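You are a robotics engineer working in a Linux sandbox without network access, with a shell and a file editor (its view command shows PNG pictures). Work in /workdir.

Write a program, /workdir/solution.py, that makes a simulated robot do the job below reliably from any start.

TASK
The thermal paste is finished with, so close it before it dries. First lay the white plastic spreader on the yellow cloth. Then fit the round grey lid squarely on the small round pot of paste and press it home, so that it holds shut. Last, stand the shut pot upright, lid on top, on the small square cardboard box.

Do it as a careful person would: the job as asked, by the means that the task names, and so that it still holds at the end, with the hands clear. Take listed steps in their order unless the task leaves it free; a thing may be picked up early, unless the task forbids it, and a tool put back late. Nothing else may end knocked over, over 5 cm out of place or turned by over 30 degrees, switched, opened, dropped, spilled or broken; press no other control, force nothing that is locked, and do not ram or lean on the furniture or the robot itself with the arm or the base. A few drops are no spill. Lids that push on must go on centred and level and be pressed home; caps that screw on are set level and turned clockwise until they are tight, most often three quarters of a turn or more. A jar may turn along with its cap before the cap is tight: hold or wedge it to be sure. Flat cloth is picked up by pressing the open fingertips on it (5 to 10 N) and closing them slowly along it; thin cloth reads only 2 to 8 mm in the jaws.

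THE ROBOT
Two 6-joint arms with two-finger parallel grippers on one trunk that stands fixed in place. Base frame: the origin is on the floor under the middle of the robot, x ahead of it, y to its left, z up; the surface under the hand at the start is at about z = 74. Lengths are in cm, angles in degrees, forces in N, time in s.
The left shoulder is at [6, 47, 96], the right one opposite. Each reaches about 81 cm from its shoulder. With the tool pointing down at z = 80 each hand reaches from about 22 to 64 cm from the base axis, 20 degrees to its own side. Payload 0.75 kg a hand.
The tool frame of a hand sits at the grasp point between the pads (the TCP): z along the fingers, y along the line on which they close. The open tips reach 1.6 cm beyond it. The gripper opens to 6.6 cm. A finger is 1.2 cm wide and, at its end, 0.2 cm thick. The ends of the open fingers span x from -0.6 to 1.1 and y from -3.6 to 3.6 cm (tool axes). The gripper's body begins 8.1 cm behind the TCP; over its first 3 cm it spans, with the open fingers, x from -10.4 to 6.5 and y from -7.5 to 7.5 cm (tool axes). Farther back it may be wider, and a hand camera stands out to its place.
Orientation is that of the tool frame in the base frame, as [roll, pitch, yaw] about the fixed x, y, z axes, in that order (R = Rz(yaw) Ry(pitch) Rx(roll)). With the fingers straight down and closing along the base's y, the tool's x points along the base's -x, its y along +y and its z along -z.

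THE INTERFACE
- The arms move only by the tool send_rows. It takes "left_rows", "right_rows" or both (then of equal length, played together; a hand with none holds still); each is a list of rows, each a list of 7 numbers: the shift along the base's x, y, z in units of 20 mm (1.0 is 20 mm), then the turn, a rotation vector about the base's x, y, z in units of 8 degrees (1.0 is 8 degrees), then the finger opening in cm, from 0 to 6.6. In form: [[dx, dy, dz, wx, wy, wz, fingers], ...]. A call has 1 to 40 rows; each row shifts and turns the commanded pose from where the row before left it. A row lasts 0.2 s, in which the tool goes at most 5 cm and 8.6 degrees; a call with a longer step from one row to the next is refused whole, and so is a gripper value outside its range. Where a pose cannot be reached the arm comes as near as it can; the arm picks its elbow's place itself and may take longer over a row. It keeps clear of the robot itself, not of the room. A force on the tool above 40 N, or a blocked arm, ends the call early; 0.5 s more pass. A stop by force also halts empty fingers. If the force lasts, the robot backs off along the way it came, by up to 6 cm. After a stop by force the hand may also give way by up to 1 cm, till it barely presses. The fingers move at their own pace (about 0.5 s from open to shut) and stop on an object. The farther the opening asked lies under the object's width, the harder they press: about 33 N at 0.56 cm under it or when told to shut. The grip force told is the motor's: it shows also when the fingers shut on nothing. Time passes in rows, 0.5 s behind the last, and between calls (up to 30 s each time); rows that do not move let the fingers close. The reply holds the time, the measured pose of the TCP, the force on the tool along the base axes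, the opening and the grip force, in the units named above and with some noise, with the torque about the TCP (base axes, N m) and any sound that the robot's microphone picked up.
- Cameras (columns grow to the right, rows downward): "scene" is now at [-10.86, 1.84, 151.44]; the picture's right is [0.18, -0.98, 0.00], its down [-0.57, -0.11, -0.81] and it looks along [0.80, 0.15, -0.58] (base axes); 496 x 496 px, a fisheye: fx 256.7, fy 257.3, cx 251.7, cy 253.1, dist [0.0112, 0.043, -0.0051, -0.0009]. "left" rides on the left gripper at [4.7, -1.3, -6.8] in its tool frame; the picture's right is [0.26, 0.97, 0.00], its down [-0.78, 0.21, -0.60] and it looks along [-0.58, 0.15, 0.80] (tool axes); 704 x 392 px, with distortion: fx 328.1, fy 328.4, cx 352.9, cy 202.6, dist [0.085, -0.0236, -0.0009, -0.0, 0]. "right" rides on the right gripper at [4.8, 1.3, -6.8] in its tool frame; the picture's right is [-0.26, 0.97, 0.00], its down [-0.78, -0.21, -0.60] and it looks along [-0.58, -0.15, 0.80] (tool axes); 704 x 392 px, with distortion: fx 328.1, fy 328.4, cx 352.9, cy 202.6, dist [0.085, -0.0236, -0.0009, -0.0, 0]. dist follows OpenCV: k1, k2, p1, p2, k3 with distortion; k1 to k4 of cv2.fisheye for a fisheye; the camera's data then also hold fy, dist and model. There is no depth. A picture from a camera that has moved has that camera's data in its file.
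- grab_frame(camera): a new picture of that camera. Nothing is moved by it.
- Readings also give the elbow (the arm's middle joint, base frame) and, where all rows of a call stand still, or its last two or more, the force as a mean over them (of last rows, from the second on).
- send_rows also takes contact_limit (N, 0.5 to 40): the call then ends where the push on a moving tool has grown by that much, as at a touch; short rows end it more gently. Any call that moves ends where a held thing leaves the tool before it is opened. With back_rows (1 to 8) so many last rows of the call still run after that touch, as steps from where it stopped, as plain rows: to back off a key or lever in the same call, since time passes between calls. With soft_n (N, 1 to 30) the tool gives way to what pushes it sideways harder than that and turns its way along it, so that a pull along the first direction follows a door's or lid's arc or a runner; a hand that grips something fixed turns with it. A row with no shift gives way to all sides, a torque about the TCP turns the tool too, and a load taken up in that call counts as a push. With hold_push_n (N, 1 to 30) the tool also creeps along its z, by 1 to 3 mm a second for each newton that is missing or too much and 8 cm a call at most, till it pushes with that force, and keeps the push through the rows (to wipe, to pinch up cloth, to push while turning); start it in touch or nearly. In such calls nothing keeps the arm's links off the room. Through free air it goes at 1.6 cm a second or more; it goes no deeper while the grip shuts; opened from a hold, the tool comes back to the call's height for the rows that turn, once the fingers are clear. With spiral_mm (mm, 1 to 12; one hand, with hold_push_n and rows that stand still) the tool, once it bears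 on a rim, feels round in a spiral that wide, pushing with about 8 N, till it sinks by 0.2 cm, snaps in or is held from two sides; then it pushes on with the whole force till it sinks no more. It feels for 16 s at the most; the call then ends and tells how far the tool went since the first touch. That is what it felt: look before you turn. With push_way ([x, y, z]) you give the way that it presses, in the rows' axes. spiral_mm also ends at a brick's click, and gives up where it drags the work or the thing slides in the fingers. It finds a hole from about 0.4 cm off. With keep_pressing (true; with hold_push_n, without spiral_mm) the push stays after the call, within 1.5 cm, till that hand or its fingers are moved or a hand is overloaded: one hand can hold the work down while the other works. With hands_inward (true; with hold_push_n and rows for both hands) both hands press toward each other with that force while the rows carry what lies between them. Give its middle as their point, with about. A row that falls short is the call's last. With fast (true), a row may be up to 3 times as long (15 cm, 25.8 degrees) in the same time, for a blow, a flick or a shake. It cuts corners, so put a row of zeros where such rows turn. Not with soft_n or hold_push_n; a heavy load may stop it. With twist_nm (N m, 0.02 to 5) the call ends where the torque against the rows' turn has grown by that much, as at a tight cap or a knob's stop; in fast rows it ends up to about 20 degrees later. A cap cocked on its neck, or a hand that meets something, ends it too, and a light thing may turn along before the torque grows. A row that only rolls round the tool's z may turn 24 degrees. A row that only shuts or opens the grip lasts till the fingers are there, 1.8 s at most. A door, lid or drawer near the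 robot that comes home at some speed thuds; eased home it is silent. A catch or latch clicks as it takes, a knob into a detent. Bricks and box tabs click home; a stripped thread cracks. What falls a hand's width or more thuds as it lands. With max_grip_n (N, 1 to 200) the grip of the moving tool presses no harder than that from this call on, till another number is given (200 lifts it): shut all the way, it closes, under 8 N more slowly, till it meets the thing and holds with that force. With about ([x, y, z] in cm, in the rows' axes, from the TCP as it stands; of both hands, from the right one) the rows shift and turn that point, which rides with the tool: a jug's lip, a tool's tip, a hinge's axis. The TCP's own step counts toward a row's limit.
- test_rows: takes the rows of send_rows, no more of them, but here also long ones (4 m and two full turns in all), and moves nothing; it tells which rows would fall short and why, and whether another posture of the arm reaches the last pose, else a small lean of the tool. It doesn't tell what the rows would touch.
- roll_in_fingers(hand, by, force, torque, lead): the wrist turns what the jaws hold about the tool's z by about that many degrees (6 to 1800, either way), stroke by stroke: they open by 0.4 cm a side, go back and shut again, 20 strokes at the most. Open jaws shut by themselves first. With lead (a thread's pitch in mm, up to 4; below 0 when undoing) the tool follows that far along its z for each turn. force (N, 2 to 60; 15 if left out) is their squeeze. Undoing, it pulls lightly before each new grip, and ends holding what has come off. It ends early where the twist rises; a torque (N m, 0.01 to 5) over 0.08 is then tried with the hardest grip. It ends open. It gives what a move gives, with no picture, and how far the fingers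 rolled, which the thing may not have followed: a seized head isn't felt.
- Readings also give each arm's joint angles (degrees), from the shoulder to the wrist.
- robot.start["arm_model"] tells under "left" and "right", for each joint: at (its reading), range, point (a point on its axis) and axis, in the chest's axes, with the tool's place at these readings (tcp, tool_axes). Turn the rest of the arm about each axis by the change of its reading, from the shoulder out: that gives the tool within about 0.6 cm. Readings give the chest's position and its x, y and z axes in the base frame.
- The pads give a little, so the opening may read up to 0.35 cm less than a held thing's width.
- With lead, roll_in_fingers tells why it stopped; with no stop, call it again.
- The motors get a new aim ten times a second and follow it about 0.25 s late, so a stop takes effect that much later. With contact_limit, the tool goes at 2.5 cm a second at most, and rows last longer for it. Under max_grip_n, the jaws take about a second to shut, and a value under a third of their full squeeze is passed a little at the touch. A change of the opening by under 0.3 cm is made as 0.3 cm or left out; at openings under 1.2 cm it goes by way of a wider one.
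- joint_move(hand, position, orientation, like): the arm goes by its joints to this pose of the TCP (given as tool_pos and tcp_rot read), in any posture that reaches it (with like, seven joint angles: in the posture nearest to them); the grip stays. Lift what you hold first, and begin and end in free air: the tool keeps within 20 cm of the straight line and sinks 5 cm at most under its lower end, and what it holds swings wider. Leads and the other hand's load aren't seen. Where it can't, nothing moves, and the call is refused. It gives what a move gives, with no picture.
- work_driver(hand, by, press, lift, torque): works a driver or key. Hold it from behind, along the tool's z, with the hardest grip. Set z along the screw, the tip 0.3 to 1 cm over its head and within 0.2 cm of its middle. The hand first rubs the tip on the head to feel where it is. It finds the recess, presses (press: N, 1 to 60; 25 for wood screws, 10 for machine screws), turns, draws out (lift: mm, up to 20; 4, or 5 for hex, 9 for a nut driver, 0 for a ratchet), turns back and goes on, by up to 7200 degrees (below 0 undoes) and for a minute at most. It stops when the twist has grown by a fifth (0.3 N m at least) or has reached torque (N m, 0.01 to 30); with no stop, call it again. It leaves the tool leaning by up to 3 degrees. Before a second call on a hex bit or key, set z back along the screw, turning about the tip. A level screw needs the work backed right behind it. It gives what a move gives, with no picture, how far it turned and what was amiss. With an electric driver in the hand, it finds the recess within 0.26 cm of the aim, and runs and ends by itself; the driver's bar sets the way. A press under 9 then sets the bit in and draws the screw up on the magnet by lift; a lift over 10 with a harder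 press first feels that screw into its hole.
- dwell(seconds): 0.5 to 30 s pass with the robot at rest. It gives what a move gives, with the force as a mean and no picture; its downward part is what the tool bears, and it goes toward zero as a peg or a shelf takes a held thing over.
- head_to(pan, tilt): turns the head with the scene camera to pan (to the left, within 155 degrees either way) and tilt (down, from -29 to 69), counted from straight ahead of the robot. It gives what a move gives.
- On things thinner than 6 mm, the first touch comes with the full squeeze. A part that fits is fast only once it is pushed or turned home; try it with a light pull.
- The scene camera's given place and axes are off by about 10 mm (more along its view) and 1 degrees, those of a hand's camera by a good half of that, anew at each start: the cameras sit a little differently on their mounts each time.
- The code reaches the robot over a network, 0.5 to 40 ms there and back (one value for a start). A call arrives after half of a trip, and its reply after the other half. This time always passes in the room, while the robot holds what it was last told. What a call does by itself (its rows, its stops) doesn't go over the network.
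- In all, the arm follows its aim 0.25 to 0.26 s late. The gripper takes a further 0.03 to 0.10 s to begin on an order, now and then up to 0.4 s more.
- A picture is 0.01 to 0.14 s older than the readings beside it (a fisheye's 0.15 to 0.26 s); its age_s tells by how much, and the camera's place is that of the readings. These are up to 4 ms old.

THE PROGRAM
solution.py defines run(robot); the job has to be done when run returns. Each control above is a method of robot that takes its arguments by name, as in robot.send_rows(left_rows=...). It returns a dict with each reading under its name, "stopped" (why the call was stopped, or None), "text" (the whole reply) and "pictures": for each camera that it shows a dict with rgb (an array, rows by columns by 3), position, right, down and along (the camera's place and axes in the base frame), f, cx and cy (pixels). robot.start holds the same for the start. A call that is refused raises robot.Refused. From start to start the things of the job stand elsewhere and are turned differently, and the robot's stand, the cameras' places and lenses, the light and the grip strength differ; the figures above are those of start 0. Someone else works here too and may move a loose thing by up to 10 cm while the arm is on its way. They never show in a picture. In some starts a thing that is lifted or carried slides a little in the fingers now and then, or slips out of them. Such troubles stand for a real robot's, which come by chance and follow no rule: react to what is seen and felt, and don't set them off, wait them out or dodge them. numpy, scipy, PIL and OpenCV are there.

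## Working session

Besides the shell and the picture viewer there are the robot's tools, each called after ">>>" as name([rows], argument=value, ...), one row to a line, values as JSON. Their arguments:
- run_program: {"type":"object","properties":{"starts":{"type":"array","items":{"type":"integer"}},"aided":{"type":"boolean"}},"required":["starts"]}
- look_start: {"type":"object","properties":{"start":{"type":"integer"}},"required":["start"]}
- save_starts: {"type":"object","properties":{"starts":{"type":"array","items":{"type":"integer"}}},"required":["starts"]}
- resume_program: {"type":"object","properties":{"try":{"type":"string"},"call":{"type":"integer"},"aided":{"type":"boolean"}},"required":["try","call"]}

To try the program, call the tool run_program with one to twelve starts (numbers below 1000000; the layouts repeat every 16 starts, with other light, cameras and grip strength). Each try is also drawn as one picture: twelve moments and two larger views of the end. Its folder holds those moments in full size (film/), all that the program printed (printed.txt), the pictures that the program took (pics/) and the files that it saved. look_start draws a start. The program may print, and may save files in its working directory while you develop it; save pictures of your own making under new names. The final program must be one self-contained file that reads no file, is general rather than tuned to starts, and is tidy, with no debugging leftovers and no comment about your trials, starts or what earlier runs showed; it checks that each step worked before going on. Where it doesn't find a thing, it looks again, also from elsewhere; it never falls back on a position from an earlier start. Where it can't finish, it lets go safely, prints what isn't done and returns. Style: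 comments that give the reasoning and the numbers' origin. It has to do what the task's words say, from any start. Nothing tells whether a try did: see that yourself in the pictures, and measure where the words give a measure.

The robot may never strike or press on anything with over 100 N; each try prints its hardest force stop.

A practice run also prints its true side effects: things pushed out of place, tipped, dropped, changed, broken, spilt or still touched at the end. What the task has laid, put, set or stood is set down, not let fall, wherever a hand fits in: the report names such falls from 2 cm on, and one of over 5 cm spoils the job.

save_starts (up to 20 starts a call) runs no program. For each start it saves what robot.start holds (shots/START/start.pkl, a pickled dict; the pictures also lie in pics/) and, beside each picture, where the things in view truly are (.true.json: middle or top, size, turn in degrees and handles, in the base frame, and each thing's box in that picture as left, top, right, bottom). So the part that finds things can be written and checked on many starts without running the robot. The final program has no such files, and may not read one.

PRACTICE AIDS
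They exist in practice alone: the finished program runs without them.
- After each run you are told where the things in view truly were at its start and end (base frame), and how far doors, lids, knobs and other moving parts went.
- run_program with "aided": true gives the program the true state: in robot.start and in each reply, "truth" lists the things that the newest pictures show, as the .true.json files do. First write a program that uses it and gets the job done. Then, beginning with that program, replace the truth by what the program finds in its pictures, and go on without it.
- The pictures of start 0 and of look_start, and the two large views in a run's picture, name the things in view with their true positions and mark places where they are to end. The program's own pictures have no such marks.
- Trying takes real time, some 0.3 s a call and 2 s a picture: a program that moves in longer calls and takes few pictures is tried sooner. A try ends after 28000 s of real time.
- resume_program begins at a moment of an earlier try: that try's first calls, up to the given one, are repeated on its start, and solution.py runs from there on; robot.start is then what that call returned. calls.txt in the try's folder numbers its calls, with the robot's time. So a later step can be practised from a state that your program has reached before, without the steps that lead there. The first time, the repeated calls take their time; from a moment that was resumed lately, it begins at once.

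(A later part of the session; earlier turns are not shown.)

>>> run_program(starts=[9,0,3,10], aided=true)

```text
start 9: the program crashed; ended at 27 s after 16 calls; force stops 0; side effects: none; picture: runs/012_start9/film.png
truly, at the start (base frame, cm): paste spreader middle [45.8, -14.2, 74.2], turned 54.0 degrees; yellow lint-free cloth middle [40.5, 3.7, 74.1], its own corners [[32.3, -4.6, 74.1], [47.7, -4.5, 74.1], [48.2, 11.0, 74.1], [32.8, 10.9, 74.1]], 100% lying open; pot of thermal paste middle [37.6, -26.3, 74.9], turned 172.0 degrees; boxed cooler middle [70.9, -30.5, 78.5], turned 93.0 degrees; lid of the paste pot middle [46.0, -29.0, 74.3], turned 0.0 degrees; network card middle [57.2, -49.9, 75.1], turned 0.0 degrees; usb stick middle [66.0, -13.0, 74.4], turned 0.0 degrees; yellow-tagged hard disk middle [58.8, 7.5, 75.3], turned 90.0 degrees; dusting brush middle [71.0, -51.7, 74.6], turned 90.0 degrees; white-tagged hard disk middle [58.8, 19.5, 75.3], turned 90.0 degrees
truly, at the end (base frame, cm): paste spreader middle [45.8, -14.2, 74.2], turned 54.0 degrees; yellow lint-free cloth middle [40.5, 3.7, 74.1], its own corners [[32.3, -4.6, 74.1], [47.7, -4.5, 74.1], [48.2, 11.0, 74.1], [32.8, 10.9, 74.1]], 100% lying open; pot of thermal paste middle [37.6, -26.3, 74.9], turned 172.0 degrees; boxed cooler middle [70.9, -30.5, 78.5], turned 93.0 degrees; lid of the paste pot middle [46.0, -29.0, 74.3], turned 0.0 degrees; usb stick middle [66.0, -13.0, 74.4], turned 0.0 degrees; network card middle [57.2, -49.9, 75.1], turned 0.0 degrees; dusting brush middle [71.0, -51.7, 74.6], turned 90.0 degrees; test monitor middle [93.8, -19.5, 93.2], turned 0.0 degrees; monitor power button middle [92.2, -38.0, 85.4], slid to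 -0.0 (shut 0.0, open 0.2); green antistatic mat top [66.0, -53.0, 74.2], turned 0.0 degrees; blue video plug middle [88.5, -49.0, 74.9], turned 95.0 degrees; video lead middle [89.8, -46.9, 75.2]; eight gigabyte memory module middle [55.0, -65.0, 74.4], turned 0.0 degrees; screw dish middle [56.0, 53.0, 74.9], turned 0.0 degrees
truly, parts that move: bottle of cleaning alcohol trigger turns from 0 (shut) to 20 (open) degrees: -0 at the start, -0 to -0 on the way, -0 at the end; monitor power button slides from 0 (shut) to 2 (open) mm: -0 at the start, -0 to -0 on the way, -0 at the end
Traceback (most recent call last):
  File "solution.py", line 1262, in run
    try: _run(robot)
         ~~~~^^^^^^^
  File "solution.py", line 1222, in run
    step()
    ~~~~^^
  File "solution.py", line 985, in prepare
    self.find("box")
    ~~~~~~~~~^^^^^^^
  File "solution.py", line 896, in find
    self.travel(*poses[0])
    ~~~~~~~~~~~^^^^^^^^^^^
  File "solution.py", line 815, in travel
    self.go(place, axes, stride=2.0 if self.held else 3.0)
    ~~~~~~~^^^^^^^^^^^^^^^^^^^^^^^^^^^^^^^^^^^^^^^^^^^^^^^
  File "solution.py", line 786, in go
    self.arm.move(place, self.arm.axes if axes is None else self.eye.tilt.T @ axes, **how)
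    ~~~~~~~~~~~~~^^^^^^^^^^^^^^^^^^^^^^^^^^^^^^^^^^^^^^^^^^^^^^^^^^^^^^^^^^^^^^^^^^^^^^^^^
  File "solution.py", line 645, in move
    self.send(poses, rests)
    ~~~~~~~~~^^^^^^^^^^^^^^
  File "solution.py", line 624, in send
    self.take(reply)
    ~~~~~~~~~^^^^^^^
  File "solution.py", line 599, in take
    see(self, reply)  #DBG
    ~~~^^^^^^^^^^^^^
  File "solution.py", line 1246, in see
    o = _S.setdefault('last', {}).get(t['name']); _S['last'][t['name']] = t['centre']
                                                                          ~^^^^^^^^^^
KeyError: 'centre'

start 0: the program crashed; ended at 114 s after 101 calls; force stops 0; side effects: paste lid is still touched; picture: runs/012_start0/film.png
truly, at the start (base frame, cm): paste spreader middle [24.3, -14.5, 74.2], turned 116.0 degrees; yellow lint-free cloth middle [30.5, -1.3, 74.1], its own corners [[22.3, -9.6, 74.1], [37.7, -9.5, 74.1], [38.2, 6.0, 74.1], [22.8, 5.9, 74.1]], 100% lying open; pot of thermal paste middle [33.4, -22.6, 74.9], turned 155.0 degrees; boxed cooler middle [52.4, -38.4, 78.5], turned 178.0 degrees; lid of the paste pot middle [36.0, -34.0, 74.3], turned 0.0 degrees; yellow-tagged hard disk middle [48.8, 2.5, 75.3], turned 90.0 degrees; network card middle [47.2, -54.9, 75.1], turned 0.0 degrees; white-tagged hard disk middle [48.8, 14.5, 75.3], turned 90.0 degrees; bottle of cleaning alcohol trigger middle [60.9, 23.0, 92.0], turned to -0.0 degrees (shut 0.0, open 20.0); usb stick middle [56.0, -18.0, 74.4], turned 0.0 degrees; dusting brush middle [61.0, -56.7, 74.6], turned 90.0 degrees
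truly, at the end (base frame, cm): paste spreader middle [30.6, -0.2, 74.3], turned 61.0 degrees; yellow lint-free cloth middle [30.4, -1.3, 74.1], its own corners [[22.2, -9.5, 74.1], [37.6, -9.4, 74.1], [38.1, 6.0, 74.1], [22.8, 5.9, 74.1]], 100% lying open; pot of thermal paste middle [33.5, -22.6, 74.9], turned 156.0 degrees; boxed cooler middle [52.4, -38.4, 78.5], turned 178.0 degrees; lid of the paste pot middle [48.9, -40.4, 87.0], turned -4.0 degrees; network card middle [47.2, -54.9, 75.1], turned 0.0 degrees; dusting brush middle [61.0, -56.7, 74.6], turned 90.0 degrees; usb stick middle [56.0, -18.0, 74.4], turned 0.0 degrees; green antistatic mat top [56.0, -58.0, 74.2], turned 0.0 degrees; eight gigabyte memory module middle [45.0, -70.0, 74.4], turned 0.0 degrees; video lead middle [79.8, -51.9, 75.2]; case screw middle [44.0, 46.9, 74.8], turned 0.0 degrees; case screw middle [44.0, 49.2, 74.8], turned 51.0 degrees; case screw middle [46.0, 47.1, 74.8], turned 17.0 degrees; screw dish middle [46.0, 48.0, 74.9], turned 0.0 degrees; case screw middle [46.0, 49.0, 74.8], turned 68.0 degrees
truly, parts that move: bottle of cleaning alcohol trigger turns from 0 (shut) to 20 (open) degrees: -0 at the start, -0 to -0 on the way, -0 at the end
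Traceback (most recent call last):
  File "solution.py", line 1262, in run
    try: _run(robot)
         ~~~~^^^^^^^
  File "solution.py", line 1222, in run
    step()
    ~~~~^^
  File "solution.py", line 1193, in stand_pot
    self.travel(place - 4 * heading(bearing(place)) + 3 * UP, axes)
    ~~~~~~~~~~~^^^^^^^^^^^^^^^^^^^^^^^^^^^^^^^^^^^^^^^^^^^^^^^^^^^^
  File "solution.py", line 815, in travel
    self.go(place, axes, stride=2.0 if self.held else 3.0)
    ~~~~~~~^^^^^^^^^^^^^^^^^^^^^^^^^^^^^^^^^^^^^^^^^^^^^^^
  File "solution.py", line 786, in go
    self.arm.move(place, self.arm.axes if axes is None else self.eye.tilt.T @ axes, **how)
    ~~~~~~~~~~~~~^^^^^^^^^^^^^^^^^^^^^^^^^^^^^^^^^^^^^^^^^^^^^^^^^^^^^^^^^^^^^^^^^^^^^^^^^
  File "solution.py", line 645, in move
    self.send(poses, rests)
    ~~~~~~~~~^^^^^^^^^^^^^^
  File "solution.py", line 624, in send
    self.take(reply)
    ~~~~~~~~~^^^^^^^
  File "solution.py", line 599, in take
    see(self, reply)  #DBG
    ~~~^^^^^^^^^^^^^
  File "solution.py", line 1246, in see
    o = _S.setdefault('last', {}).get(t['name']); _S['last'][t['name']] = t['centre']
                                                                          ~^^^^^^^^^^
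KeyError: 'centre'

start 3: the program crashed; ended at 74 s after 55 calls; force stops 0; side effects: none; picture: runs/012_start3/film.png
truly, at the start (base frame, cm): paste spreader middle [34.7, -21.6, 74.2], turned 116.0 degrees; yellow lint-free cloth middle [40.5, -1.3, 74.1], its own corners [[32.3, -9.6, 74.1], [47.7, -9.5, 74.1], [48.2, 6.0, 74.1], [32.8, 5.9, 74.1]], 100% lying open; pot of thermal paste middle [44.9, -25.5, 74.9], turned 103.0 degrees; boxed cooler middle [57.6, -31.4, 78.5], turned 64.0 degrees; lid of the paste pot middle [46.0, -34.0, 74.3], turned 0.0 degrees; network card middle [57.2, -54.9, 75.1], turned 0.0 degrees; yellow-tagged hard disk middle [58.8, 2.5, 75.3], turned 90.0 degrees; usb stick middle [66.0, -18.0, 74.4], turned 0.0 degrees; white-tagged hard disk middle [58.8, 14.5, 75.3], turned 90.0 degrees
truly, at the end (base frame, cm): paste spreader middle [40.7, -0.2, 74.4], turned 56.0 degrees; yellow lint-free cloth middle [39.9, -1.0, 74.1], its own corners [[31.5, -8.9, 74.1], [46.9, -9.3, 74.1], [47.8, 6.0, 74.1], [32.5, 6.5, 74.1]], 100% lying open; pot of thermal paste middle [44.9, -25.5, 74.9], turned 103.0 degrees; boxed cooler middle [57.6, -31.4, 78.5], turned 64.0 degrees; lid of the paste pot middle [46.0, -34.0, 74.3], turned 0.0 degrees; network card middle [57.2, -54.9, 75.1], turned 0.0 degrees; usb stick middle [66.0, -18.0, 74.4], turned 0.0 degrees; dusting brush middle [71.0, -56.7, 74.6], turned 90.0 degrees; eight gigabyte memory module middle [55.0, -70.0, 74.4], turned 0.0 degrees; yellow-tagged hard disk middle [58.8, 2.5, 75.3], turned 90.0 degrees; green antistatic mat top [66.0, -58.0, 74.2], turned 0.0 degrees; case screw middle [56.0, 47.1, 74.8], turned 17.0 degrees; screw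 dish middle [56.0, 48.0, 74.9], turned 0.0 degrees
truly, parts that move: bottle of cleaning alcohol trigger turns from 0 (shut) to 20 (open) degrees: -0 at the start, -0 to -0 on the way, -0 at the end
Traceback (most recent call last):
  File "solution.py", line 1262, in run
    try: _run(robot)
         ~~~~^^^^^^^
  File "solution.py", line 1222, in run
    step()
    ~~~~^^
  File "solution.py", line 1043, in tend_pot
    self.take_lid()
    ~~~~~~~~~~~~~^^
  File "solution.py", line 1072, in take_lid
    self.find("lid")
    ~~~~~~~~~^^^^^^^
  File "solution.py", line 896, in find
    self.travel(*poses[0])
    ~~~~~~~~~~~^^^^^^^^^^^
  File "solution.py", line 815, in travel
    self.go(place, axes, stride=2.0 if self.held else 3.0)
    ~~~~~~~^^^^^^^^^^^^^^^^^^^^^^^^^^^^^^^^^^^^^^^^^^^^^^^
  File "solution.py", line 786, in go
    self.arm.move(place, self.arm.axes if axes is None else self.eye.tilt.T @ axes, **how)
    ~~~~~~~~~~~~~^^^^^^^^^^^^^^^^^^^^^^^^^^^^^^^^^^^^^^^^^^^^^^^^^^^^^^^^^^^^^^^^^^^^^^^^^
  File "solution.py", line 645, in move
    self.send(poses, rests)
    ~~~~~~~~~^^^^^^^^^^^^^^
  File "solution.py", line 624, in send
    self.take(reply)
    ~~~~~~~~~^^^^^^^
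  File "solution.py", line 599, in take
    see(self, reply)  #DBG
    ~~~^^^^^^^^^^^^^
  File "solution.py", line 1246, in see
    o = _S.setdefault('last', {}).get(t['name']); _S['last'][t['name']] = t['centre']
                                                                          ~^^^^^^^^^^
KeyError: 'centre'

start 10: the program crashed; ended at 28 s after 17 calls; force stops 0; side effects: none; picture: runs/012_start10/film.png
truly, at the start (base frame, cm): paste spreader middle [36.2, -8.5, 74.2], turned 145.0 degrees; yellow lint-free cloth middle [40.5, 3.7, 74.1], its own corners [[32.3, -4.6, 74.1], [47.7, -4.5, 74.1], [48.2, 11.0, 74.1], [32.8, 10.9, 74.1]], 100% lying open; pot of thermal paste middle [34.9, -21.2, 74.9], turned 144.0 degrees; boxed cooler middle [72.2, -32.3, 78.5], turned 90.0 degrees; lid of the paste pot middle [46.0, -29.0, 74.3], turned 0.0 degrees; yellow-tagged hard disk middle [58.8, 7.5, 75.3], turned 90.0 degrees
truly, at the end (base frame, cm): paste spreader middle [36.2, -8.5, 74.2], turned 145.0 degrees; yellow lint-free cloth middle [40.5, 3.7, 74.1], its own corners [[32.3, -4.6, 74.1], [47.7, -4.5, 74.1], [48.2, 11.0, 74.1], [32.8, 10.9, 74.1]], 100% lying open; pot of thermal paste middle [34.9, -21.2, 74.9], turned 144.0 degrees; boxed cooler middle [72.2, -32.3, 78.5], turned 90.0 degrees; lid of the paste pot middle [46.0, -29.0, 74.3], turned 0.0 degrees; network card middle [57.2, -49.9, 75.1], turned 0.0 degrees; dusting brush middle [71.0, -51.7, 74.6], turned 90.0 degrees; usb stick middle [66.0, -13.0, 74.4], turned 0.0 degrees; monitor power button middle [92.2, -38.0, 85.4], slid to -0.0 (shut 0.0, open 0.2); green antistatic mat top [66.0, -53.0, 74.2], turned 0.0 degrees; test monitor middle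 [93.8, -19.5, 93.2], turned 0.0 degrees; eight gigabyte memory module middle [55.0, -65.0, 74.4], turned 0.0 degrees; blue video plug middle [88.5, -49.0, 74.9], turned 95.0 degrees; video lead middle [89.8, -46.9, 75.2]; screw dish middle [56.0, 53.0, 74.9], turned 0.0 degrees
truly, parts that move: power supply rocker switch turns from -11 (shut) to 11 (open) degrees: -11 at the start, -11 to -11 on the way, -11 at the end; bottle of cleaning alcohol trigger turns from 0 (shut) to 20 (open) degrees: -0 at the start, -0 to -0 on the way, -0 at the end; monitor power button slides from 0 (shut) to 2 (open) mm: -0 at the start, -0 to -0 on the way, -0 at the end
Traceback (most recent call last):
  File "solution.py", line 1262, in run
    try: _run(robot)
         ~~~~^^^^^^^
  File "solution.py", line 1222, in run
    step()
    ~~~~^^
  File "solution.py", line 985, in prepare
    self.find("box")
    ~~~~~~~~~^^^^^^^
  File "solution.py", line 896, in find
    self.travel(*poses[0])
    ~~~~~~~~~~~^^^^^^^^^^^
  File "solution.py", line 815, in travel
    self.go(place, axes, stride=2.0 if self.held else 3.0)
    ~~~~~~~^^^^^^^^^^^^^^^^^^^^^^^^^^^^^^^^^^^^^^^^^^^^^^^
  File "solution.py", line 786, in go
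    self.arm.move(place, self.arm.axes if axes is None else self.eye.tilt.T @ axes, **how)
    ~~~~~~~~~~~~~^^^^^^^^^^^^^^^^^^^^^^^^^^^^^^^^^^^^^^^^^^^^^^^^^^^^^^^^^^^^^^^^^^^^^^^^^
  File "solution.py", line 645, in move
    self.send(poses, rests)
    ~~~~~~~~~^^^^^^^^^^^^^^
  File "solution.py", line 624, in send
    self.take(reply)
    ~~~~~~~~~^^^^^^^
  File "solution.py", line 599, in take
    see(self, reply)  #DBG
    ~~~^^^^^^^^^^^^^
  File "solution.py", line 1246, in see
    o = _S.setdefault('last', {}).get(t['name']); _S['last'][t['name']] = t['centre']
                                                                          ~^^^^^^^^^^
KeyError: 'centre'
```

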